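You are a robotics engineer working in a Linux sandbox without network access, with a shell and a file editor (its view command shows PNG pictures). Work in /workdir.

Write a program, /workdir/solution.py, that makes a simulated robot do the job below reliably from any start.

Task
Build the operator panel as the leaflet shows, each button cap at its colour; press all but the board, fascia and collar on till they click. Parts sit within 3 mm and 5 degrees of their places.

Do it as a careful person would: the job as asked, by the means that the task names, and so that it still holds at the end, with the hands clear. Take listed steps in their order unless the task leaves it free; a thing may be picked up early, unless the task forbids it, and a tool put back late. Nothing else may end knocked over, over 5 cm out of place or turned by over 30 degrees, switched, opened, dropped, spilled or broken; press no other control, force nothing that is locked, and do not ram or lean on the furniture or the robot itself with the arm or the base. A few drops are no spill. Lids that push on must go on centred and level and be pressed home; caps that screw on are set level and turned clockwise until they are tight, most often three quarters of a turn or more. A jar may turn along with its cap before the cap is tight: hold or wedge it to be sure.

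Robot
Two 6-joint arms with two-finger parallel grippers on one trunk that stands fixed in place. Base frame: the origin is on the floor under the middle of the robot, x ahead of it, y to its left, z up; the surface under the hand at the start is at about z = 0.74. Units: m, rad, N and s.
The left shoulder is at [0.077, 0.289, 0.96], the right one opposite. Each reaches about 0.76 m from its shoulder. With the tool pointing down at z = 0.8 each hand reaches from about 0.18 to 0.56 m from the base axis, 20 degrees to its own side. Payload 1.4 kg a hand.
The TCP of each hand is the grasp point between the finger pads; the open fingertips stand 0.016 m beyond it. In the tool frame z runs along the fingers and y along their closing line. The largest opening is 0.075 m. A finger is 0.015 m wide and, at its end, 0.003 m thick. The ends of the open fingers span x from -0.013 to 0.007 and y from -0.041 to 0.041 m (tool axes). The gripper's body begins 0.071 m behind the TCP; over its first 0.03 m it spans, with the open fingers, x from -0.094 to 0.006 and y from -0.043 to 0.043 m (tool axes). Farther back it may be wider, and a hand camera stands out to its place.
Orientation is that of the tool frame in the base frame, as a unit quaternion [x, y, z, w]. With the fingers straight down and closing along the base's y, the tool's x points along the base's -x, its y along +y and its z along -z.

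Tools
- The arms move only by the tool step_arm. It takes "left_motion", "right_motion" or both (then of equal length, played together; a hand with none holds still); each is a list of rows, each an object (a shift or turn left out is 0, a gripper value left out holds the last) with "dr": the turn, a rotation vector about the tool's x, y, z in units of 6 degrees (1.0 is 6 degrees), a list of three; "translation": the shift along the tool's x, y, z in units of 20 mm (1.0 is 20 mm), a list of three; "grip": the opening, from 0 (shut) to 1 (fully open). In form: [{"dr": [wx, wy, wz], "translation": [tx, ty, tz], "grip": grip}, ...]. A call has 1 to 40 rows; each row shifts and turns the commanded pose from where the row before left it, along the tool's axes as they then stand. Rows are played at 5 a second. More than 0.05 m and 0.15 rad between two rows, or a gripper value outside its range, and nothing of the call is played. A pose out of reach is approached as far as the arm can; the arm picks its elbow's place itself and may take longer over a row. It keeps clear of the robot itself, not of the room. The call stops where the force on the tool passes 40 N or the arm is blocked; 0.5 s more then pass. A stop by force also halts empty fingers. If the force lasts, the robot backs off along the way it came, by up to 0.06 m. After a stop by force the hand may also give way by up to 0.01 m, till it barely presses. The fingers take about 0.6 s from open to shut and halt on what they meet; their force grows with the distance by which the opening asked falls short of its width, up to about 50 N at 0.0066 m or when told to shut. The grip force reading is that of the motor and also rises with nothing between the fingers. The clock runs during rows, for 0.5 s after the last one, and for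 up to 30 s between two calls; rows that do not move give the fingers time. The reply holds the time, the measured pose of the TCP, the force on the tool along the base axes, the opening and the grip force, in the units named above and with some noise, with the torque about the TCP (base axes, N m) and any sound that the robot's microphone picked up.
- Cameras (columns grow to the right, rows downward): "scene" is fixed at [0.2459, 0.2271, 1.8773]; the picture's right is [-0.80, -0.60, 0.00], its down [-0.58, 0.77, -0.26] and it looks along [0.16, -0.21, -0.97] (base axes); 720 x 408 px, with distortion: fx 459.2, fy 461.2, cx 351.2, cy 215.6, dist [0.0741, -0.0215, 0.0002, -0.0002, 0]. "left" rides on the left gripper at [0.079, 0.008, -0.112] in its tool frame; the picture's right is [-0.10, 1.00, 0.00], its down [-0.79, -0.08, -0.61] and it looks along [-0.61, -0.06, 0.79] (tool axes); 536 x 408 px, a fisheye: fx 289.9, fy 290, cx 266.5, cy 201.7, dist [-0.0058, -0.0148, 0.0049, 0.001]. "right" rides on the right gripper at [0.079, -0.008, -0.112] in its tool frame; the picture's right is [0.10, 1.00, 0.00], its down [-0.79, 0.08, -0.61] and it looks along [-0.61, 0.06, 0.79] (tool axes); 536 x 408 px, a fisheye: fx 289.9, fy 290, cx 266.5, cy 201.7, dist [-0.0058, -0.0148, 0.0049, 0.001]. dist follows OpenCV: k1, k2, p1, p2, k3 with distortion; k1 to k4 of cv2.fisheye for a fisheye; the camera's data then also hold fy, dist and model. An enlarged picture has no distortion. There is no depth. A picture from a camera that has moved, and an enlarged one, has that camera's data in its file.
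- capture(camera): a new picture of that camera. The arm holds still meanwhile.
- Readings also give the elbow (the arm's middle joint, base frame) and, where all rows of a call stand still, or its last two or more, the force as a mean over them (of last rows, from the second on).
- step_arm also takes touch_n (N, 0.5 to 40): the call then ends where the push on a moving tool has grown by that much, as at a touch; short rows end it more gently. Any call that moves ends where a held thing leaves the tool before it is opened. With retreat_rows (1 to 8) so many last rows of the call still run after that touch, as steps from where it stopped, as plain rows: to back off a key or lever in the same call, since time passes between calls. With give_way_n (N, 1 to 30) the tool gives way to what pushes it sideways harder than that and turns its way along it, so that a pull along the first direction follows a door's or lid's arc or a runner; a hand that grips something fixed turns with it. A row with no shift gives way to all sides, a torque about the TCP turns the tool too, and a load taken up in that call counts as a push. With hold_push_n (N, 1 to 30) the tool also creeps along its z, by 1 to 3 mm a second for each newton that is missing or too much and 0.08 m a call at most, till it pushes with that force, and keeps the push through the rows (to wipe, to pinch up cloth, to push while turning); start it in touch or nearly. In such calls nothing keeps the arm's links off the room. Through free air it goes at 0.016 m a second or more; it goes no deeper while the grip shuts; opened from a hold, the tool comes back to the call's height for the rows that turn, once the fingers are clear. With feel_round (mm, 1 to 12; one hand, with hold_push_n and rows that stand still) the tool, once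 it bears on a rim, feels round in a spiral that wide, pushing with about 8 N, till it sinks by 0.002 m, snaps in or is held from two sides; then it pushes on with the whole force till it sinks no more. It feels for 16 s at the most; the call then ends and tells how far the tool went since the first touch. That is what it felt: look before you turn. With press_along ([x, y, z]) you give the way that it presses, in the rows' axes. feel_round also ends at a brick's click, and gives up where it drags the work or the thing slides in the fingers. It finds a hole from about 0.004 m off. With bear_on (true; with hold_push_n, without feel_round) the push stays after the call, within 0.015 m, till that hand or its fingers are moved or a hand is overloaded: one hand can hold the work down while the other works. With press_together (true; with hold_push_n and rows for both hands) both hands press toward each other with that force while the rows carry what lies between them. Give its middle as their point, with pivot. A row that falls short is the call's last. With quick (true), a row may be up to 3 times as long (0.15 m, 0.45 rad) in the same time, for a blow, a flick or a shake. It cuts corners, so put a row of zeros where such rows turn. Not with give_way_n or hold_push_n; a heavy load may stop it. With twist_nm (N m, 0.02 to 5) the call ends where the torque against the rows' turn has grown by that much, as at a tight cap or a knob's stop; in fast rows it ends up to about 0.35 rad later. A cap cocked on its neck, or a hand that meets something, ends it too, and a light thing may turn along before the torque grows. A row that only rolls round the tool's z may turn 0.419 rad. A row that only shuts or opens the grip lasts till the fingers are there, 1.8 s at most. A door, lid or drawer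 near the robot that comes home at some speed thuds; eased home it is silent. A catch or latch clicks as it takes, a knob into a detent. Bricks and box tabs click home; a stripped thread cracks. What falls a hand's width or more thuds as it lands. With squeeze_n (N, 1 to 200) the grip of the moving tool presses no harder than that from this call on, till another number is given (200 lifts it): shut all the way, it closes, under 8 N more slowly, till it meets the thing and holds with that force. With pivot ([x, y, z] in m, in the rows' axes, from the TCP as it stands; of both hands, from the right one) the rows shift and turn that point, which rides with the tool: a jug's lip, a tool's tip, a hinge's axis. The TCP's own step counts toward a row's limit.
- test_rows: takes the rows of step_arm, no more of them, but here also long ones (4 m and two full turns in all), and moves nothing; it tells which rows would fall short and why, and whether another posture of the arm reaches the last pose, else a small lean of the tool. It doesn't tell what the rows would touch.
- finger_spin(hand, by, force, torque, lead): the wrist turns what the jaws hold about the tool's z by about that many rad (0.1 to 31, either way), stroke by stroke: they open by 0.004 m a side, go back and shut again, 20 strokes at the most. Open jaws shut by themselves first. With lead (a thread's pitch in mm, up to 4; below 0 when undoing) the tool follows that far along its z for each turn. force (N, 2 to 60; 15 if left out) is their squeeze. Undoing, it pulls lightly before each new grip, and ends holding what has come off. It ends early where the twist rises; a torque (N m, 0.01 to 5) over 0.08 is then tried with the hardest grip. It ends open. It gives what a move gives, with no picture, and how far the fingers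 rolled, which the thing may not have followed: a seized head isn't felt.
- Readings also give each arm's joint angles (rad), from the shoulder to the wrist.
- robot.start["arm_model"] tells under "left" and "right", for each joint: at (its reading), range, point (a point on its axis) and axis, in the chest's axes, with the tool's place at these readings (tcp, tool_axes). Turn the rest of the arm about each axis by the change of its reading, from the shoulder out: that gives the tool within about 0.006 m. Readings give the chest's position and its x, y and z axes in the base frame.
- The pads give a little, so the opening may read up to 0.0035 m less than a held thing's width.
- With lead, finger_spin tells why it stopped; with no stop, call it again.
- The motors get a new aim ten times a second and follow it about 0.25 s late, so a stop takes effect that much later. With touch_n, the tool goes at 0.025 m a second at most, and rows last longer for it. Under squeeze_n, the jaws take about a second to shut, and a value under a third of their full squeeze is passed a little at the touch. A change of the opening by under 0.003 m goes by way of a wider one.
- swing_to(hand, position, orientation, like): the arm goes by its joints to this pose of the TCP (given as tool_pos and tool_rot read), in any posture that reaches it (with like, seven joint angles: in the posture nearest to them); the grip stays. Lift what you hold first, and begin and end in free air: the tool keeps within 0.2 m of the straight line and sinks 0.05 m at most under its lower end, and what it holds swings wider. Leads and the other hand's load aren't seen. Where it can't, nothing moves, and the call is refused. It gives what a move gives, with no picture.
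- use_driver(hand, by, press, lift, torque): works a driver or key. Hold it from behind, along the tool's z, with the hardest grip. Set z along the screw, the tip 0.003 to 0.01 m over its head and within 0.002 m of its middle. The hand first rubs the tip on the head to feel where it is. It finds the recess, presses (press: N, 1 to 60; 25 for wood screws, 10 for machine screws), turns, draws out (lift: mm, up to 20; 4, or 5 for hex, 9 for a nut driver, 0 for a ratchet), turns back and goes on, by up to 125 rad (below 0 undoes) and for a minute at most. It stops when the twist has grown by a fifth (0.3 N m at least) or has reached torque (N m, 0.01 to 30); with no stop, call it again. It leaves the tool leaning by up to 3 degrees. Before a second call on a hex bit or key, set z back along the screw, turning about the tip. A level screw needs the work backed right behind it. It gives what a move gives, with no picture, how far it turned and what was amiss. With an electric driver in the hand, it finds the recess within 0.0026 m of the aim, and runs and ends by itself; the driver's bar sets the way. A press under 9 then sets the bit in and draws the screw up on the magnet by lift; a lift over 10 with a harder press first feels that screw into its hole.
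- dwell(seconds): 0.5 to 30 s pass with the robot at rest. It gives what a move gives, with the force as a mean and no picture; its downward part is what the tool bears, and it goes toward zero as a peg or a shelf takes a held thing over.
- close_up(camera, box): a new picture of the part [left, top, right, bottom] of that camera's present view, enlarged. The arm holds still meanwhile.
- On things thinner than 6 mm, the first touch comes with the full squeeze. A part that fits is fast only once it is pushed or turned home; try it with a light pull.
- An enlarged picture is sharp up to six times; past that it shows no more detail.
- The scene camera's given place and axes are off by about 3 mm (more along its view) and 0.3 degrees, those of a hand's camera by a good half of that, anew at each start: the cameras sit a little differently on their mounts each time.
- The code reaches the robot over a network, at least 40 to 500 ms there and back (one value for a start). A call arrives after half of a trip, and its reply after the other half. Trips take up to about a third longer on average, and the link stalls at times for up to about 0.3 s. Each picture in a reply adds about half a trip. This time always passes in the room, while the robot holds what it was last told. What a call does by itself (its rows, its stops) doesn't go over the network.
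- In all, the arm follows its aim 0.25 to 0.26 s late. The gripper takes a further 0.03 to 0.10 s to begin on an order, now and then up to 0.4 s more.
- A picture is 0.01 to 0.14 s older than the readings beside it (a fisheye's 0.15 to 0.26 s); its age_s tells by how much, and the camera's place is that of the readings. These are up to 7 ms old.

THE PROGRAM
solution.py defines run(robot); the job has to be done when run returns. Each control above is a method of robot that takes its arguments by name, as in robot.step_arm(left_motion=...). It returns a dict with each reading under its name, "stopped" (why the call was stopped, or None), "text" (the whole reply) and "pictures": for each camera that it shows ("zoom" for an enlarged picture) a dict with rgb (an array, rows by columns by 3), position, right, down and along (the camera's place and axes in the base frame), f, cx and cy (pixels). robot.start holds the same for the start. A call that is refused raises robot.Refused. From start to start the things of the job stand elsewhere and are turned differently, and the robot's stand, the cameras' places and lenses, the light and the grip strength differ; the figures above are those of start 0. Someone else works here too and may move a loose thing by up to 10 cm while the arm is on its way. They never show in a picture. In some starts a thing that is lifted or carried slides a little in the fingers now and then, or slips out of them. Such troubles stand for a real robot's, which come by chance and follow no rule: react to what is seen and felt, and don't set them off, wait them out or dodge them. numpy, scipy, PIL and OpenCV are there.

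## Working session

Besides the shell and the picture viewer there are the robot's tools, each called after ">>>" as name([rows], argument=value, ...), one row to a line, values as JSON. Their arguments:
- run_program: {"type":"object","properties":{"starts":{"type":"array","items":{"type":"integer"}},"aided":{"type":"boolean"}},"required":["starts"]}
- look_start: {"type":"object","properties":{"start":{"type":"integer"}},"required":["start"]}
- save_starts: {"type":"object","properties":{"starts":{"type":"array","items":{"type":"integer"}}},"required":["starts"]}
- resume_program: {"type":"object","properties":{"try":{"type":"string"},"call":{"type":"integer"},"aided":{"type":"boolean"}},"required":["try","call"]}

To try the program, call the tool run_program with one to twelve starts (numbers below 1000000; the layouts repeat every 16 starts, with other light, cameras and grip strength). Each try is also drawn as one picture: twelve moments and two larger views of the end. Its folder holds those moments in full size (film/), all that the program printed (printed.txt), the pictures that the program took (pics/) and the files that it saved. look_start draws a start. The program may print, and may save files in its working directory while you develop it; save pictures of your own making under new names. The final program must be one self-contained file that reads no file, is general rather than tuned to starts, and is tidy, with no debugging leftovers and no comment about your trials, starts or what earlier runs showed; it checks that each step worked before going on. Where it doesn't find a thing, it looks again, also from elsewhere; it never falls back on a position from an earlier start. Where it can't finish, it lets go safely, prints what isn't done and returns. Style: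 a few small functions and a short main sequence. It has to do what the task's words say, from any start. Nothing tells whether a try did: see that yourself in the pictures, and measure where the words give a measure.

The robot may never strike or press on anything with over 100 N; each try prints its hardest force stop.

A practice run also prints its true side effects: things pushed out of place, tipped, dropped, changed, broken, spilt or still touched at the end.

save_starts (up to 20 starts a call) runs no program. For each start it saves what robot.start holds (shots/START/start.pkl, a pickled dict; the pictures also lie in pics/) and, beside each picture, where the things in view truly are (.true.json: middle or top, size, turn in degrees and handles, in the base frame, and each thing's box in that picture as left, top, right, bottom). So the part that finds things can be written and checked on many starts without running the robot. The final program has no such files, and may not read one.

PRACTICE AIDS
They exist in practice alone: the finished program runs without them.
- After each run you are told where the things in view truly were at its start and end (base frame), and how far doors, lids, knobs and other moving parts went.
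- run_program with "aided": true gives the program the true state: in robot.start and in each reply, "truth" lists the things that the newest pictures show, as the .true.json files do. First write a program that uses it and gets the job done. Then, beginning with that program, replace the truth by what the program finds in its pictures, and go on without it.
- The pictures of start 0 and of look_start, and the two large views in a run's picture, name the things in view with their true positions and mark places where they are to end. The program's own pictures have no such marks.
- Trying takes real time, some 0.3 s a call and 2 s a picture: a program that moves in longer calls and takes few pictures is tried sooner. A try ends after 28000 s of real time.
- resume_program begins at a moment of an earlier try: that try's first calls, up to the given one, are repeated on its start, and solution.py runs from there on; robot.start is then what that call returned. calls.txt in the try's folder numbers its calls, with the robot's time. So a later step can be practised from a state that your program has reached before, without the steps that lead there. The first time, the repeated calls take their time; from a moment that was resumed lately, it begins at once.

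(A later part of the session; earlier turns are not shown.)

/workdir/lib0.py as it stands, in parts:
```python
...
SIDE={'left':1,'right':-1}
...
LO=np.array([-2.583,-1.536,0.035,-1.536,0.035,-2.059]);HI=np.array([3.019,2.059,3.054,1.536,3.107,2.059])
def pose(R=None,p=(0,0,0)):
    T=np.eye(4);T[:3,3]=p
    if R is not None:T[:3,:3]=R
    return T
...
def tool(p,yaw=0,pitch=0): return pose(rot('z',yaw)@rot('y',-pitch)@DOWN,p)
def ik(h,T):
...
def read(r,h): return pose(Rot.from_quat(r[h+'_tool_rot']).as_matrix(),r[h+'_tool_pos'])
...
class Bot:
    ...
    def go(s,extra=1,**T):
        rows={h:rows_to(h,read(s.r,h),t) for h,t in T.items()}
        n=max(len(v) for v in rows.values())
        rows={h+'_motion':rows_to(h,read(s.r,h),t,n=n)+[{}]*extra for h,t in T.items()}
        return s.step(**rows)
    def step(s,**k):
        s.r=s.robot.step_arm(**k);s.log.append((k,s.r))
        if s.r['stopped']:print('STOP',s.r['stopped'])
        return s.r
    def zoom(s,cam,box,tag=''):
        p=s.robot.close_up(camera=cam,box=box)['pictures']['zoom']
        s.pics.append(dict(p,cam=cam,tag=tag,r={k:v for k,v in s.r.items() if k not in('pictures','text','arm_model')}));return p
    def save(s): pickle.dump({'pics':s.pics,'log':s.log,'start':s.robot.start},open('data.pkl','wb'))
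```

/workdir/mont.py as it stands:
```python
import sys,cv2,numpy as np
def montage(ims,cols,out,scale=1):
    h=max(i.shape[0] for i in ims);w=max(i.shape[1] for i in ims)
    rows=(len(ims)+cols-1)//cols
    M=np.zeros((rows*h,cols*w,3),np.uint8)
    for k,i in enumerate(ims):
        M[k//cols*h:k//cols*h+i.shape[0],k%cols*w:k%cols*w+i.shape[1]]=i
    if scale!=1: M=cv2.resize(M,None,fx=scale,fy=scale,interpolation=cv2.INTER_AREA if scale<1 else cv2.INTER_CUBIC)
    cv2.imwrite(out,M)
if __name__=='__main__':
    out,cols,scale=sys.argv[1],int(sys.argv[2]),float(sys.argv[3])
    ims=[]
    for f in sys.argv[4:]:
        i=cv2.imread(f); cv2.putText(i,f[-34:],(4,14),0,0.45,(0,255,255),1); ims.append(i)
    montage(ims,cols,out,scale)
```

>>> run_program(starts=[8,9,10,11,12,13,14,15], aided=true)

```text
start 8: the program ran to its end; ended at 18 s after 16 calls; force stops 0; side effects: none; picture: runs/007_start8/film.png
truly, at the start (base frame, m): green circuit board middle [0.512, 0.364, 0.767], turned -104.0 degrees; black fascia middle [0.492, -0.269, 0.747], turned -111.0 degrees; yellow collar middle [0.313, -0.177, 0.744], turned 31.0 degrees; orange relay middle [0.35, 0.417, 0.749], turned -89.0 degrees; orange relay middle [0.378, 0.467, 0.749], turned 134.0 degrees; blue screen middle [0.245, 0.463, 0.747], turned 38.0 degrees; grey push rivet middle [0.247, 0.269, 0.753], turned 40.0 degrees; grey push rivet middle [0.237, -0.147, 0.753], turned 103.0 degrees; grey push rivet middle [0.311, 0.092, 0.753], turned 159.0 degrees; grey push rivet middle [0.425, -0.08, 0.753], turned -134.0 degrees; white glass window middle [0.344, 0.313, 0.747], turned 29.0 degrees; green button cap middle [0.339, -0.269, 0.748], turned -174.0 degrees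; blue button cap middle [0.213, -0.364, 0.748], turned 6.0 degrees; white button cap middle [0.349, -0.069, 0.748], turned -162.0 degrees; orange button cap middle [0.235, -0.21, 0.748], turned -77.0 degrees; yellow button cap middle [0.276, -0.292, 0.748], turned -84.0 degrees
truly, at the end (base frame, m): green circuit board middle [0.512, 0.364, 0.767], turned -104.0 degrees; black fascia middle [0.492, -0.269, 0.747], turned -111.0 degrees; yellow collar middle [0.313, -0.177, 0.744], turned 31.0 degrees; orange relay middle [0.35, 0.417, 0.749], turned -89.0 degrees; orange relay middle [0.378, 0.467, 0.749], turned 134.0 degrees; blue screen middle [0.245, 0.463, 0.747], turned 38.0 degrees; grey push rivet middle [0.247, 0.269, 0.753], turned 40.0 degrees; grey push rivet middle [0.237, -0.147, 0.753], turned 103.0 degrees; grey push rivet middle [0.311, 0.092, 0.753], turned 159.0 degrees; grey push rivet middle [0.425, -0.08, 0.753], turned -134.0 degrees; white glass window middle [0.344, 0.313, 0.747], turned 29.0 degrees; green button cap middle [0.339, -0.269, 0.748], turned -174.0 degrees; blue button cap middle [0.213, -0.364, 0.748], turned 6.0 degrees; white button cap middle [0.349, -0.069, 0.748], turned -162.0 degrees; orange button cap middle [0.235, -0.21, 0.748], turned -77.0 degrees; yellow button cap middle [0.276, -0.292, 0.748], turned -84.0 degrees
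real 35.418489933013916 8014.722618103027

start 9: the program ran to its end; ended at 18 s after 16 calls; force stops 0; side effects: none; picture: runs/007_start9/film.png
truly, at the start (base frame, m): green circuit board middle [0.656, 0.435, 0.767], turned -16.0 degrees; black fascia middle [0.575, -0.276, 0.747], turned -92.0 degrees; yellow collar middle [0.356, -0.241, 0.744], turned -127.0 degrees; orange relay middle [0.507, 0.216, 0.749], turned -152.0 degrees; orange relay middle [0.472, 0.305, 0.749], turned -109.0 degrees; blue screen middle [0.379, 0.158, 0.747], turned -179.0 degrees; grey push rivet middle [0.407, 0.276, 0.753], turned -140.0 degrees; grey push rivet middle [0.411, 0.232, 0.753], turned 36.0 degrees; grey push rivet middle [0.544, 0.299, 0.753], turned 95.0 degrees; grey push rivet middle [0.514, -0.115, 0.753], turned 173.0 degrees; white glass window middle [0.47, 0.404, 0.747], turned 109.0 degrees; green button cap middle [0.46, -0.197, 0.748], turned -126.0 degrees; blue button cap middle [0.415, -0.365, 0.748], turned 123.0 degrees; white button cap middle [0.422, -0.099, 0.748], turned -74.0 degrees; orange button cap middle [0.421, -0.263, 0.748], turned 34.0 degrees; yellow button cap middle [0.406, -0.328, 0.748], turned 94.0 degrees
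truly, at the end (base frame, m): green circuit board middle [0.656, 0.435, 0.767], turned -16.0 degrees; black fascia middle [0.575, -0.276, 0.747], turned -92.0 degrees; yellow collar middle [0.356, -0.241, 0.744], turned -127.0 degrees; orange relay middle [0.507, 0.216, 0.749], turned -152.0 degrees; orange relay middle [0.472, 0.305, 0.749], turned -109.0 degrees; blue screen middle [0.379, 0.158, 0.747], turned -179.0 degrees; grey push rivet middle [0.407, 0.276, 0.753], turned -140.0 degrees; grey push rivet middle [0.411, 0.232, 0.753], turned 36.0 degrees; grey push rivet middle [0.544, 0.299, 0.753], turned 95.0 degrees; grey push rivet middle [0.514, -0.115, 0.753], turned 173.0 degrees; white glass window middle [0.47, 0.404, 0.747], turned 109.0 degrees; green button cap middle [0.46, -0.197, 0.748], turned -126.0 degrees; blue button cap middle [0.415, -0.365, 0.748], turned 123.0 degrees; white button cap middle [0.422, -0.099, 0.748], turned -74.0 degrees; orange button cap middle [0.421, -0.263, 0.748], turned 34.0 degrees; yellow button cap middle [0.406, -0.328, 0.748], turned 94.0 degrees
real 30.003267526626587 8056.823702812195

start 10: the program ran to its end; ended at 20 s after 16 calls; force stops 0; side effects: none; picture: runs/007_start10/film.png
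truly, at the start (base frame, m): green circuit board middle [0.686, 0.407, 0.767], turned -103.0 degrees; black fascia middle [0.566, -0.165, 0.747], turned -81.0 degrees; yellow collar middle [0.338, -0.337, 0.744], turned -48.0 degrees; orange relay middle [0.502, 0.546, 0.749], turned -162.0 degrees; orange relay middle [0.36, 0.175, 0.749], turned 104.0 degrees; blue screen middle [0.436, 0.429, 0.747], turned 65.0 degrees; grey push rivet middle [0.563, -0.005, 0.753], turned 100.0 degrees; grey push rivet middle [0.597, 0.088, 0.753], turned -67.0 degrees; grey push rivet middle [0.319, 0.283, 0.753], turned 4.0 degrees; grey push rivet middle [0.278, 0.292, 0.753], turned 113.0 degrees; white glass window middle [0.304, 0.462, 0.747], turned -104.0 degrees; green button cap middle [0.317, -0.128, 0.748], turned -96.0 degrees; blue button cap middle [0.419, -0.288, 0.748], turned -92.0 degrees; white button cap middle [0.384, -0.012, 0.748], turned -20.0 degrees; orange button cap middle [0.326, 0.018, 0.748], turned -17.0 degrees; yellow button cap middle [0.413, -0.106, 0.748], turned -130.0 degrees
truly, at the end (base frame, m): green circuit board middle [0.686, 0.407, 0.767], turned -103.0 degrees; black fascia middle [0.566, -0.165, 0.747], turned -81.0 degrees; yellow collar middle [0.338, -0.337, 0.744], turned -48.0 degrees; orange relay middle [0.502, 0.546, 0.749], turned -162.0 degrees; orange relay middle [0.36, 0.175, 0.749], turned 104.0 degrees; blue screen middle [0.436, 0.429, 0.747], turned 65.0 degrees; grey push rivet middle [0.563, -0.005, 0.753], turned 100.0 degrees; grey push rivet middle [0.597, 0.088, 0.753], turned -67.0 degrees; grey push rivet middle [0.319, 0.283, 0.753], turned 4.0 degrees; grey push rivet middle [0.278, 0.292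, 0.753], turned 113.0 degrees; white glass window middle [0.304, 0.462, 0.747], turned -104.0 degrees; green button cap middle [0.317, -0.128, 0.748], turned -96.0 degrees; blue button cap middle [0.419, -0.288, 0.748], turned -92.0 degrees; white button cap middle [0.384, -0.012, 0.748], turned -20.0 degrees; orange button cap middle [0.326, 0.018, 0.748], turned -17.0 degrees; yellow button cap middle [0.413, -0.106, 0.748], turned -130.0 degrees
real 34.33011794090271 8013.7136323452

start 11: the program ran to its end; ended at 19 s after 16 calls; force stops 0; side effects: none; picture: runs/007_start11/film.png
truly, at the start (base frame, m): green circuit board middle [0.559, 0.249, 0.767], turned -93.0 degrees; black fascia middle [0.572, -0.422, 0.747], turned -77.0 degrees; yellow collar middle [0.338, -0.465, 0.744], turned 6.0 degrees; orange relay middle [0.396, 0.059, 0.749], turned 41.0 degrees; orange relay middle [0.362, 0.162, 0.749], turned 180.0 degrees; blue screen middle [0.303, 0.204, 0.747], turned -96.0 degrees; grey push rivet middle [0.437, 0.201, 0.753], turned 102.0 degrees; grey push rivet middle [0.353, 0.118, 0.753], turned 27.0 degrees; grey push rivet middle [0.42, -0.22, 0.753], turned -32.0 degrees; grey push rivet middle [0.396, 0.238, 0.753], turned -95.0 degrees; white glass window middle [0.38, 0.361, 0.747], turned 75.0 degrees; green button cap middle [0.527, -0.238, 0.748], turned 169.0 degrees; blue button cap middle [0.403, -0.315, 0.748], turned 70.0 degrees; white button cap middle [0.386, -0.132, 0.748], turned 106.0 degrees; orange button cap middle [0.432, -0.271, 0.748], turned -171.0 degrees; yellow button cap middle [0.361, -0.338, 0.748], turned -107.0 degrees
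truly, at the end (base frame, m): green circuit board middle [0.559, 0.249, 0.767], turned -93.0 degrees; black fascia middle [0.572, -0.422, 0.747], turned -77.0 degrees; yellow collar middle [0.338, -0.465, 0.744], turned 6.0 degrees; orange relay middle [0.396, 0.059, 0.749], turned 41.0 degrees; orange relay middle [0.362, 0.162, 0.749], turned 180.0 degrees; blue screen middle [0.303, 0.204, 0.747], turned -96.0 degrees; grey push rivet middle [0.437, 0.201, 0.753], turned 102.0 degrees; grey push rivet middle [0.353, 0.118, 0.753], turned 27.0 degrees; grey push rivet middle [0.42, -0.22, 0.753], turned -32.0 degrees; grey push rivet middle [0.396, 0.238, 0.753], turned -95.0 degrees; white glass window middle [0.38, 0.361, 0.747], turned 75.0 degrees; green button cap middle [0.527, -0.238, 0.748], turned 169.0 degrees; blue button cap middle [0.403, -0.315, 0.748], turned 70.0 degrees; white button cap middle [0.386, -0.132, 0.748], turned 106.0 degrees; orange button cap middle [0.432, -0.271, 0.748], turned -171.0 degrees; yellow button cap middle [0.361, -0.338, 0.748], turned -107.0 degrees
real 31.20280122756958 8055.383607387543

start 12: the program ran to its end; ended at 17 s after 16 calls; force stops 0; side effects: none; picture: runs/007_start12/film.png
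truly, at the start (base frame, m): green circuit board middle [0.497, 0.564, 0.767], turned -93.0 degrees; black fascia middle [0.559, -0.163, 0.747], turned -117.0 degrees; yellow collar middle [0.284, -0.112, 0.744], turned 99.0 degrees; orange relay middle [0.594, 0.268, 0.749], turned -96.0 degrees; orange relay middle [0.261, 0.136, 0.749], turned 76.0 degrees; blue screen middle [0.539, 0.352, 0.747], turned 22.0 degrees; grey push rivet middle [0.351, 0.436, 0.753], turned -124.0 degrees; grey push rivet middle [0.344, -0.153, 0.753], turned 141.0 degrees; grey push rivet middle [0.267, 0.294, 0.753], turned -157.0 degrees; grey push rivet middle [0.361, 0.157, 0.753], turned 123.0 degrees; white glass window middle [0.377, 0.354, 0.747], turned 7.0 degrees; green button cap middle [0.389, -0.167, 0.748], turned -139.0 degrees; blue button cap middle [0.535, -0.345, 0.748], turned 54.0 degrees; white button cap middle [0.296, 0.014, 0.748], turned -60.0 degrees; orange button cap middle [0.306, -0.183, 0.748], turned -112.0 degrees; yellow button cap middle [0.37, -0.285, 0.748], turned 47.0 degrees
truly, at the end (base frame, m): green circuit board middle [0.497, 0.564, 0.767], turned -93.0 degrees; black fascia middle [0.559, -0.163, 0.747], turned -117.0 degrees; yellow collar middle [0.284, -0.112, 0.744], turned 99.0 degrees; orange relay middle [0.594, 0.268, 0.749], turned -96.0 degrees; orange relay middle [0.261, 0.136, 0.749], turned 76.0 degrees; blue screen middle [0.539, 0.352, 0.747], turned 22.0 degrees; grey push rivet middle [0.351, 0.436, 0.753], turned -124.0 degrees; grey push rivet middle [0.344, -0.153, 0.753], turned 141.0 degrees; grey push rivet middle [0.267, 0.294, 0.753], turned -157.0 degrees; grey push rivet middle [0.361, 0.157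, 0.753], turned 123.0 degrees; white glass window middle [0.377, 0.354, 0.747], turned 7.0 degrees; green button cap middle [0.389, -0.167, 0.748], turned -139.0 degrees; blue button cap middle [0.535, -0.345, 0.748], turned 54.0 degrees; white button cap middle [0.296, 0.014, 0.748], turned -60.0 degrees; orange button cap middle [0.306, -0.183, 0.748], turned -112.0 degrees; yellow button cap middle [0.37, -0.285, 0.748], turned 47.0 degrees
real 34.677271127700806 8015.16942358017

start 13: the program ran to its end; ended at 18 s after 16 calls; force stops 0; side effects: none; picture: runs/007_start13/film.png
truly, at the start (base frame, m): green circuit board middle [0.741, 0.468, 0.767], turned -60.0 degrees; black fascia middle [0.688, -0.14, 0.747], turned 74.0 degrees; yellow collar middle [0.417, 0.167, 0.744], turned -162.0 degrees; orange relay middle [0.52, 0.364, 0.749], turned -72.0 degrees; orange relay middle [0.466, 0.517, 0.749], turned -82.0 degrees; blue screen middle [0.512, 0.434, 0.747], turned 89.0 degrees; grey push rivet middle [0.477, 0.273, 0.753], turned 111.0 degrees; grey push rivet middle [0.416, -0.061, 0.753], turned -84.0 degrees; grey push rivet middle [0.577, 0.346, 0.753], turned -159.0 degrees; grey push rivet middle [0.461, 0.022, 0.753], turned 162.0 degrees; white glass window middle [0.426, 0.388, 0.747], turned 102.0 degrees; green button cap middle [0.546, -0.271, 0.748], turned 108.0 degrees; blue button cap middle [0.437, -0.314, 0.748], turned -35.0 degrees; white button cap middle [0.505, -0.02, 0.748], turned 103.0 degrees; orange button cap middle [0.526, -0.148, 0.748], turned 108.0 degrees; yellow button cap middle [0.45, -0.14, 0.748], turned -87.0 degrees
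truly, at the end (base frame, m): green circuit board middle [0.741, 0.468, 0.767], turned -60.0 degrees; black fascia middle [0.688, -0.14, 0.747], turned 74.0 degrees; yellow collar middle [0.417, 0.167, 0.744], turned -162.0 degrees; orange relay middle [0.52, 0.364, 0.749], turned -72.0 degrees; orange relay middle [0.466, 0.517, 0.749], turned -82.0 degrees; blue screen middle [0.512, 0.434, 0.747], turned 89.0 degrees; grey push rivet middle [0.477, 0.273, 0.753], turned 111.0 degrees; grey push rivet middle [0.416, -0.061, 0.753], turned -84.0 degrees; grey push rivet middle [0.577, 0.346, 0.753], turned -159.0 degrees; grey push rivet middle [0.461, 0.022, 0.753], turned 162.0 degrees; white glass window middle [0.426, 0.388, 0.747], turned 102.0 degrees; green button cap middle [0.546, -0.271, 0.748], turned 108.0 degrees; blue button cap middle [0.437, -0.314, 0.748], turned -35.0 degrees; white button cap middle [0.505, -0.02, 0.748], turned 103.0 degrees; orange button cap middle [0.526, -0.148, 0.748], turned 108.0 degrees; yellow button cap middle [0.45, -0.14, 0.748], turned -87.0 degrees
real 29.6457622051239 8053.513310909271

start 14: the program ran to its end; ended at 16 s after 16 calls; force stops 0; side effects: none; picture: runs/007_start14/film.png
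truly, at the start (base frame, m): green circuit board middle [0.524, 0.503, 0.767], turned -94.0 degrees; black fascia middle [0.608, -0.093, 0.747], turned -64.0 degrees; yellow collar middle [0.306, -0.194, 0.744], turned -23.0 degrees; orange relay middle [0.339, 0.501, 0.749], turned -97.0 degrees; orange relay middle [0.298, 0.479, 0.749], turned -72.0 degrees; blue screen middle [0.364, 0.568, 0.747], turned -152.0 degrees; grey push rivet middle [0.362, 0.104, 0.753], turned 27.0 degrees; grey push rivet middle [0.601, 0.118, 0.753], turned 49.0 degrees; grey push rivet middle [0.541, 0.365, 0.753], turned 97.0 degrees; grey push rivet middle [0.27, 0.146, 0.753], turned -160.0 degrees; white glass window middle [0.371, 0.392, 0.747], turned 67.0 degrees; green button cap middle [0.398, -0.13, 0.748], turned -116.0 degrees; blue button cap middle [0.287, -0.101, 0.748], turned -142.0 degrees; white button cap middle [0.418, 0.044, 0.748], turned 144.0 degrees; orange button cap middle [0.329, -0.025, 0.748], turned -69.0 degrees; yellow button cap middle [0.286, -0.051, 0.748], turned -46.0 degrees
truly, at the end (base frame, m): green circuit board middle [0.524, 0.503, 0.767], turned -94.0 degrees; black fascia middle [0.608, -0.093, 0.747], turned -64.0 degrees; yellow collar middle [0.306, -0.194, 0.744], turned -23.0 degrees; orange relay middle [0.339, 0.501, 0.749], turned -97.0 degrees; orange relay middle [0.298, 0.479, 0.749], turned -72.0 degrees; blue screen middle [0.364, 0.568, 0.747], turned -152.0 degrees; grey push rivet middle [0.362, 0.104, 0.753], turned 27.0 degrees; grey push rivet middle [0.601, 0.118, 0.753], turned 49.0 degrees; grey push rivet middle [0.541, 0.365, 0.753], turned 97.0 degrees; grey push rivet middle [0.27, 0.146, 0.753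], turned -160.0 degrees; white glass window middle [0.371, 0.392, 0.747], turned 67.0 degrees; green button cap middle [0.398, -0.13, 0.748], turned -116.0 degrees; blue button cap middle [0.287, -0.101, 0.748], turned -142.0 degrees; white button cap middle [0.418, 0.044, 0.748], turned 144.0 degrees; orange button cap middle [0.329, -0.025, 0.748], turned -69.0 degrees; yellow button cap middle [0.286, -0.051, 0.748], turned -46.0 degrees
real 28.157556533813477 8056.137570619583

start 15: the program ran to its end; ended at 17 s after 16 calls; force stops 0; side effects: none; picture: runs/007_start15/film.png
truly, at the start (base frame, m): green circuit board middle [0.626, 0.365, 0.767], turned -90.0 degrees; black fascia middle [0.602, -0.244, 0.747], turned -10.0 degrees; yellow collar middle [0.385, -0.026, 0.744], turned -68.0 degrees; orange relay middle [0.503, 0.476, 0.749], turned 72.0 degrees; orange relay middle [0.316, 0.081, 0.749], turned 1.0 degrees; blue screen middle [0.348, 0.278, 0.747], turned -89.0 degrees; grey push rivet middle [0.409, 0.159, 0.753], turned -95.0 degrees; grey push rivet middle [0.366, 0.357, 0.753], turned 37.0 degrees; grey push rivet middle [0.389, 0.202, 0.753], turned -79.0 degrees; grey push rivet middle [0.313, -0.033, 0.753], turned 20.0 degrees; white glass window middle [0.471, 0.317, 0.747], turned -10.0 degrees; green button cap middle [0.443, -0.196, 0.748], turned -62.0 degrees; blue button cap middle [0.35, -0.309, 0.748], turned -60.0 degrees; white button cap middle [0.542, -0.068, 0.748], turned -55.0 degrees; orange button cap middle [0.361, -0.171, 0.748], turned -76.0 degrees; yellow button cap middle [0.414, -0.324, 0.748], turned 87.0 degrees
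truly, at the end (base frame, m): green circuit board middle [0.626, 0.365, 0.767], turned -90.0 degrees; black fascia middle [0.602, -0.244, 0.747], turned -10.0 degrees; yellow collar middle [0.385, -0.026, 0.744], turned -68.0 degrees; orange relay middle [0.503, 0.476, 0.749], turned 72.0 degrees; orange relay middle [0.316, 0.081, 0.749], turned 1.0 degrees; blue screen middle [0.348, 0.278, 0.747], turned -89.0 degrees; grey push rivet middle [0.409, 0.159, 0.753], turned -95.0 degrees; grey push rivet middle [0.366, 0.357, 0.753], turned 37.0 degrees; grey push rivet middle [0.389, 0.202, 0.753], turned -79.0 degrees; grey push rivet middle [0.313, -0.033, 0.753], turned 20.0 degrees; white glass window middle [0.471, 0.317, 0.747], turned -10.0 degrees; green button cap middle [0.443, -0.196, 0.748], turned -62.0 degrees; blue button cap middle [0.35, -0.309, 0.748], turned -60.0 degrees; white button cap middle [0.542, -0.068, 0.748], turned -55.0 degrees; orange button cap middle [0.361, -0.171, 0.748], turned -76.0 degrees; yellow button cap middle [0.414, -0.324, 0.748], turned 87.0 degrees
real 33.13046860694885 8014.5623598098755
```

```bash
cd /workdir; ls runs/007_start13 runs/007_start13/pics; python3 - <<'E'
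import pickle,cv2
from mont import montage
d=pickle.load(open('runs/007_start13/data.pkl','rb'))
print([(p['cam'],p['f'],p['cx'],p['cy']) for p in d['pics']])
montage([p['rgb'][:,:,::-1] for p in d['pics'][:8]],4,'v/a.png',0.85)
print(d['log'][0][1]['truth'][:2])
E
```

```text
runs/007_start13:
calls.txt
data.pkl
film
film.png
pics
printed.txt
solution.py

runs/007_start13/pics:
000_left.json
000_left.png
000_right.json
000_right.png
000_scene.json
000_scene.png
002_zoom.json
002_zoom.png
003_zoom.json
003_zoom.png
005_zoom.json
005_zoom.png
006_zoom.json
006_zoom.png
009_zoom.json
009_zoom.png
011_zoom.json
011_zoom.png
014_zoom.json
014_zoom.png
016_zoom.json
016_zoom.png
019_zoom.json
019_zoom.png
[('left', 259.1, 264.6, 348.4), ('right', 259.1, 264.6, 348.4), ('left', 259.1, 264.6, 348.4), ('right', 259.1, 264.6, 348.4), ('left', 259.1, 264.6, 348.4), ('left', 259.1, 264.6, 348.4), ('right', 259.1, 264.6, 348.4), ('right', 259.1, 264.6, 348.4), ('scene', 573.6, 351.4, 217.0)]
[{'name': 'green circuit board', 'centre': [0.741, 0.468, 0.767], 'size': [0.196, 0.128, 0.054], 'yaw': -60.0, 'tilt': 0, 'foot_top_z': [0.74, 0.794]}, {'name': 'black fascia', 'centre': [0.688, -0.14, 0.747], 'size': [0.24, 0.15, 0.013], 'yaw': 74.0, 'tilt': 0, 'foot_top_z': [0.74, 0.753]}]
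```

View /workdir/v/a.png

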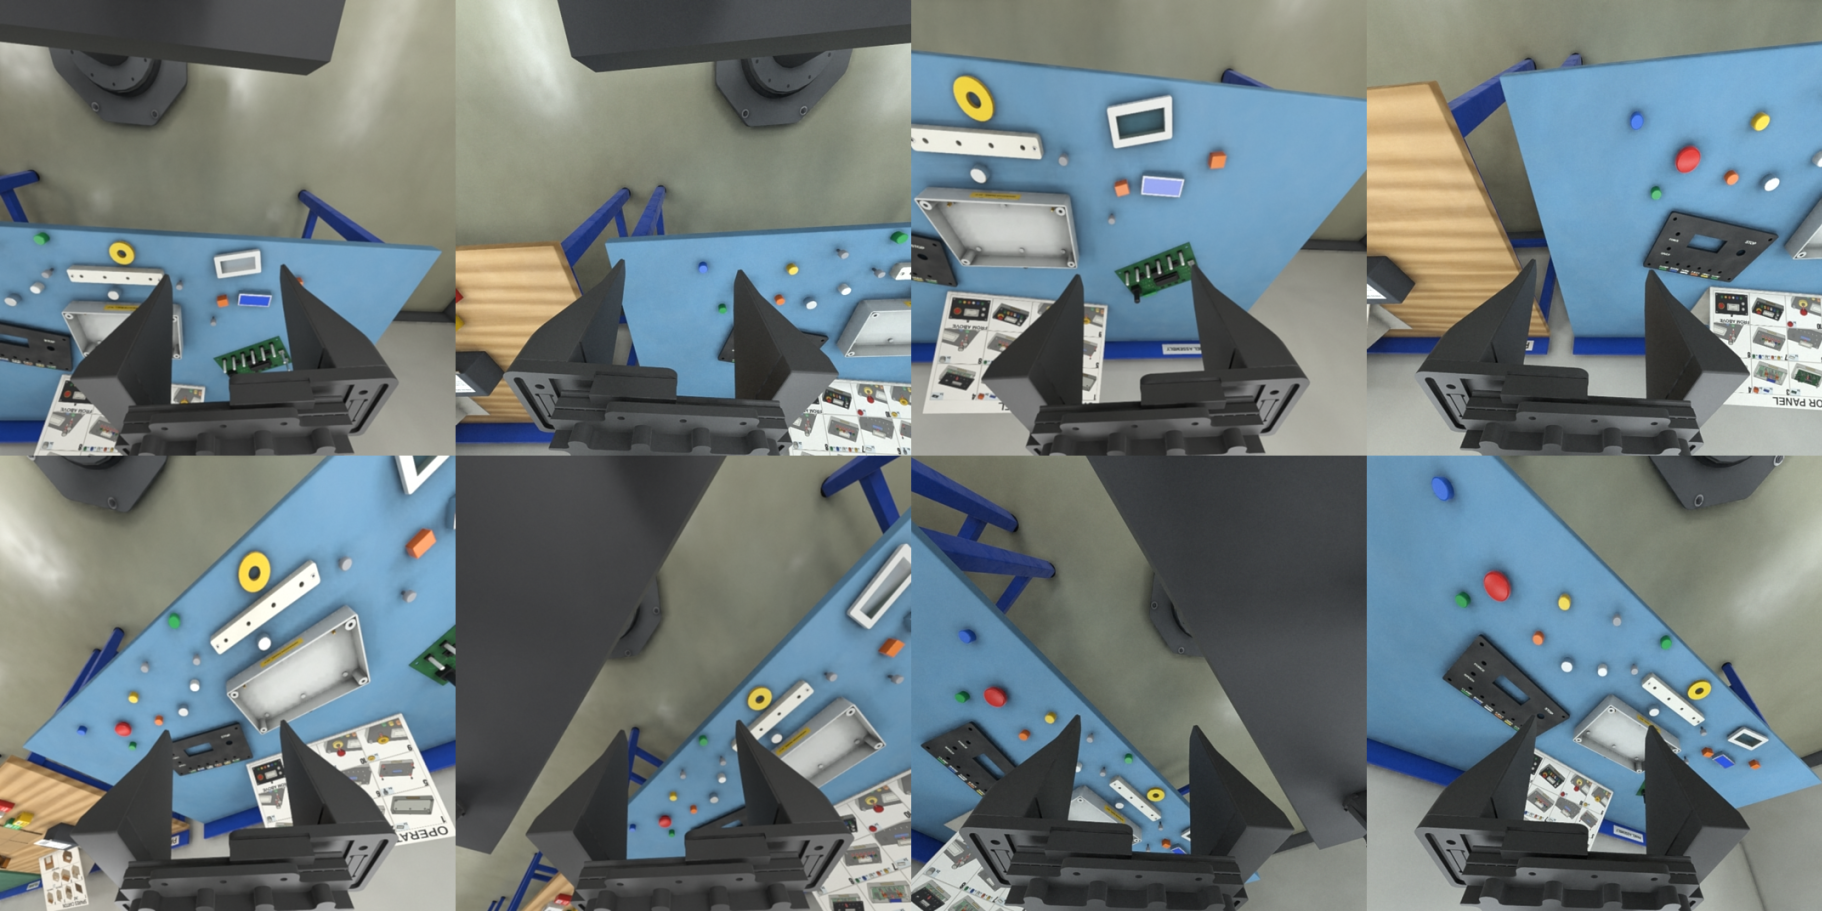

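```bash
cd /workdir; cat > topv.py <<'E'
import pickle,cv2,numpy as np,glob
from mont import montage
def proj(p,P):
    d=P-p['position'];z=d@p['along']
    return np.stack([p['cx']+p['f']*(d@p['right'])/z,p['cy']+p['f']*(d@p['down'])/z],-1)
def top(p,z=0.75,res=0.002,x=(0.15,0.9),y=(-0.6,0.7)):
    X,Y=np.meshgrid(np.arange(x[1],x[0],-res),np.arange(y[1],y[0],-res),indexing='ij')
    uv=proj(p,np.stack([X,Y,X*0+z],-1)).astype(np.float32)
    im=cv2.remap(p['rgb'],uv[...,0],uv[...,1],cv2.INTER_LINEAR)
    h,w=p['rgb'].shape[:2]
    ok=(uv[...,0]>0)&(uv[...,0]<w-1)&(uv[...,1]>0)&(uv[...,1]<h-1)&((np.stack([X,Y,X*0+z],-1)-p['position'])@p['along']>0)
    return im,uv,ok
if __name__=='__main__':
  ims=[]
  for s in range(16):
    d=pickle.load(open(glob.glob(f'runs/00[67]_start{s}/data.pkl')[0],'rb'))
    best=None
    for p in d['pics'][:8]:
        im,uv,ok=top(p)
        sc=np.hypot(uv[...,0]-265,uv[...,1]-170)+1000*(uv[...,1]>305)+1e4*~ok
        if best is None: best=sc;M=im
        else: m=sc<best;M[m]=im[m];best=np.minimum(best,sc)
    M=M[:,:,::-1].copy()
    for y in(.3,-.3):
        for r in(.47,.6): cv2.circle(M,(int((.7-y)/.002),int((.9-.06)/.002)),int(r/.002),(0,255,255),1)
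    cv2.putText(M,str(s),(5,25),0,1,(0,0,255),2);ims.append(M)
  montage(ims[:8],3,'v/a.png',0.9);montage(ims[8:],3,'v/b.png',0.9)
E
python3 topv.py
```

```text
(no output)
```

View /workdir/v/a.png

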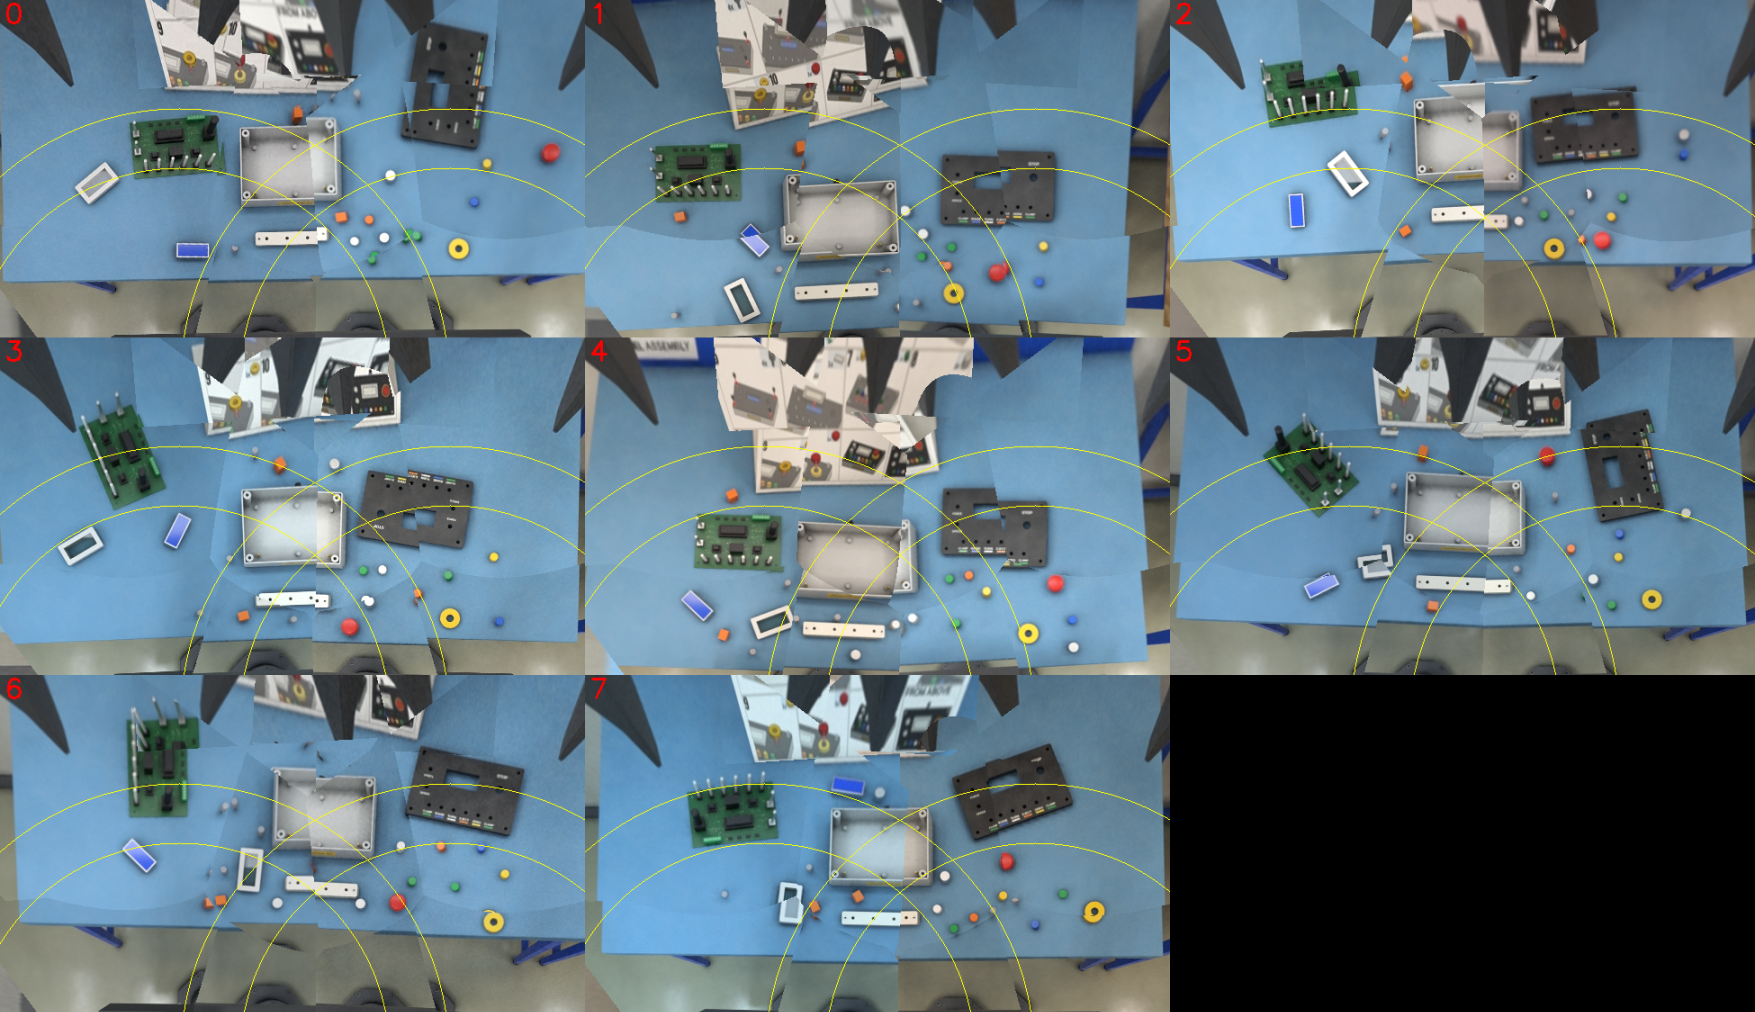

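View /workdir/v/b.png

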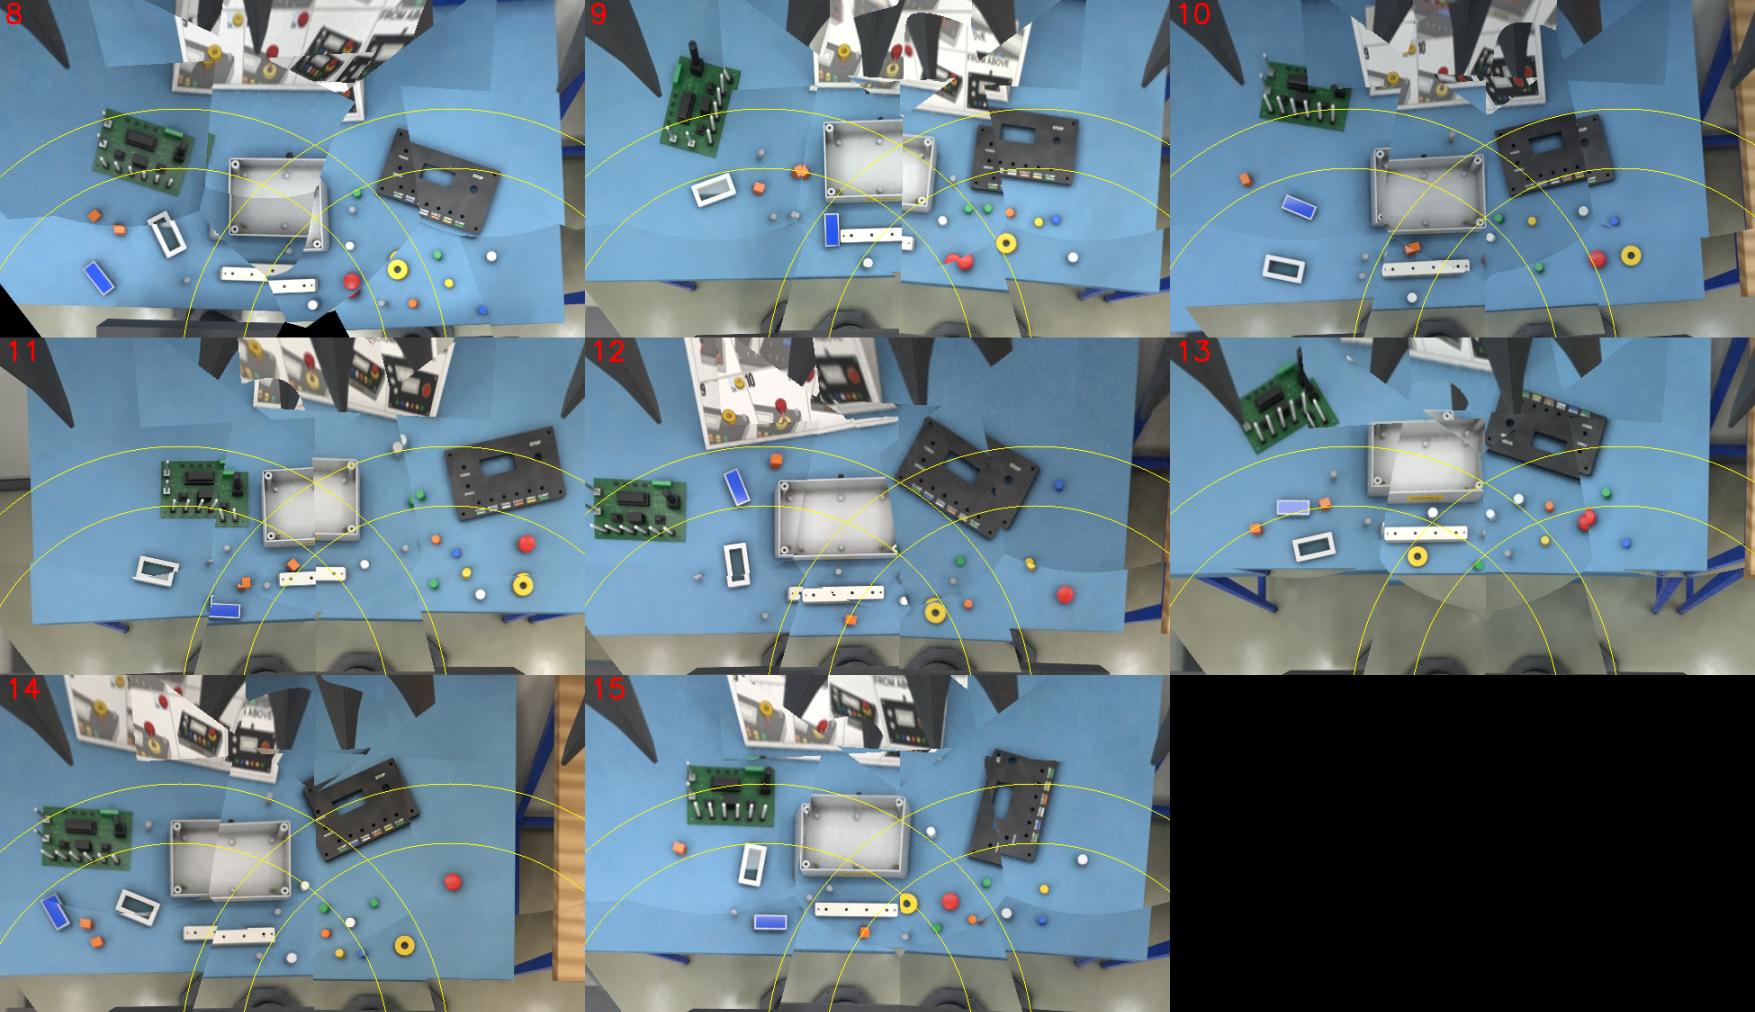

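```bash
cd /workdir
cat >> lib0.py <<'E'
def polar(h,a,r,z,pitch,yaw=0):
    s=SIDE[h];a=-s*np.radians(a)
    return tool((0.06+r*np.cos(a),0.3*s+r*np.sin(a),z),a-s*np.radians(yaw),np.radians(pitch))
def okq(q,m=0.06): return q is not None and (q>LO+m).all() and (q<HI-m).all() and q[2]>0.24+0.3
def fbox(cam,P,pad=5):
    d=np.asarray(P)-cam[:3,3];c=d@cam[:3,:3];r=np.hypot(c[:,0],c[:,1]);th=np.arctan2(r,c[:,2])
    uv=c[:,:2]/r[:,None]*(th*290)[:,None]+[266.5,201.7]
    return np.clip(np.r_[uv.min(0)-pad,uv.max(0)+pad],0,[536,408,536,408]).round().tolist()
def campose(p): 
    U,_,V=np.linalg.svd(np.c_[p['right'],p['down'],p['along']]);return pose(U@V,p['position'])
E
cat > main0.py <<'E'
def run(robot):
    b=Bot(robot);rng=np.random.default_rng(1)
    mount={h:np.linalg.inv(read(b.r,h))@campose(b.r['pictures'][h]) for h in SIDE}
    park={h:polar(h,-50,.25,1.02,0) for h in SIDE}
    tr={t['name']:np.array(t['centre']) for t in robot.start['truth']}
    B=tr['green circuit board'];F=tr['black fascia']
    H={470:(.41,.09),522:(.42,.13),676:(.58,.04),497:(.50,.14)}[int(round(B[0]*1000))];H=np.r_[H,.76]
    b.go(**park)
    sc=b.r and robot.start['pictures']['scene']
    def szoom(P,half,tag):
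        d=P-sc['position'];z=d@sc['along'];u=sc['cx']+sc['f']*(d@sc['right'])/z;v=sc['cy']+sc['f']*(d@sc['down'])/z;w=max(60,sc['f']*half/z)
        try:b.zoom('scene',np.clip([u-w,v-w*.566,u+w,v+w*.566],0,[720,408,720,408]).tolist(),tag)
        except Exception as e: print(e)
    for k,P in (('B',B),('F',F),('H',H)): szoom(P,.16,'scene'+k)
    for k in('white glass window','blue screen','grey push rivet','yellow collar','orange button cap'): szoom(tr[k],.05,k)
    for h,objs in(('left',(('B',B),('H',H))),('right',(('F',F),('H',H)))):
        for tag,P in objs:
            views=[]
            for _ in range(4000):
                rad=np.arctan2(P[1]-.3*SIDE[h],P[0]-.06)
                T=tool((0,0,0),rad+rng.uniform(-1.5,1.5),np.radians(rng.uniform(-10,50)))
                C=T@mount[h];a=np.radians(rng.uniform(12,22))
                T[:3,3]=P-rng.uniform(.22,.29)*(C[:3,:3]@[0,-np.sin(a),np.cos(a)])-C[:3,3]
                q=ik(h,T)
                if okq(q) and T[2,3]>.84 and (T@mount[h])[2,3]>.86 and T[0,3]<H[0]+.07 and abs(q[5])<1.7: views.append((q[5],T))
                if len(views)==12:break
            for _,T in sorted(views,key=lambda v:v[0]):
                b.go(**{h:T},extra=2)
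                C=read(b.r,h)@mount[h]
                b.zoom(h,fbox(C,[P+[x,y,0] for x,y in((.14,0),(-.12,0),(0,.15),(0,-.15))]),tag)
            b.go(**{h:polar(h,10,.3,.98,10)})
        for g in(1,0):
            b.step(**{h+'_motion':[{'grip':g}]})
            szoom(read(b.r,h)[:3,3]+[0,0,.06],.2,'grip');szoom(read(b.r,h)[:3,3],.05,'tip');b.zoom(h,[170,120,370,260],'fingers')
        b.step(**{h+'_motion':[{'grip':1}]})
        b.go(**{h:park[h]})
    b.save()
E
cat lib0.py main0.py > solution.py
```

```text
(no output)
```

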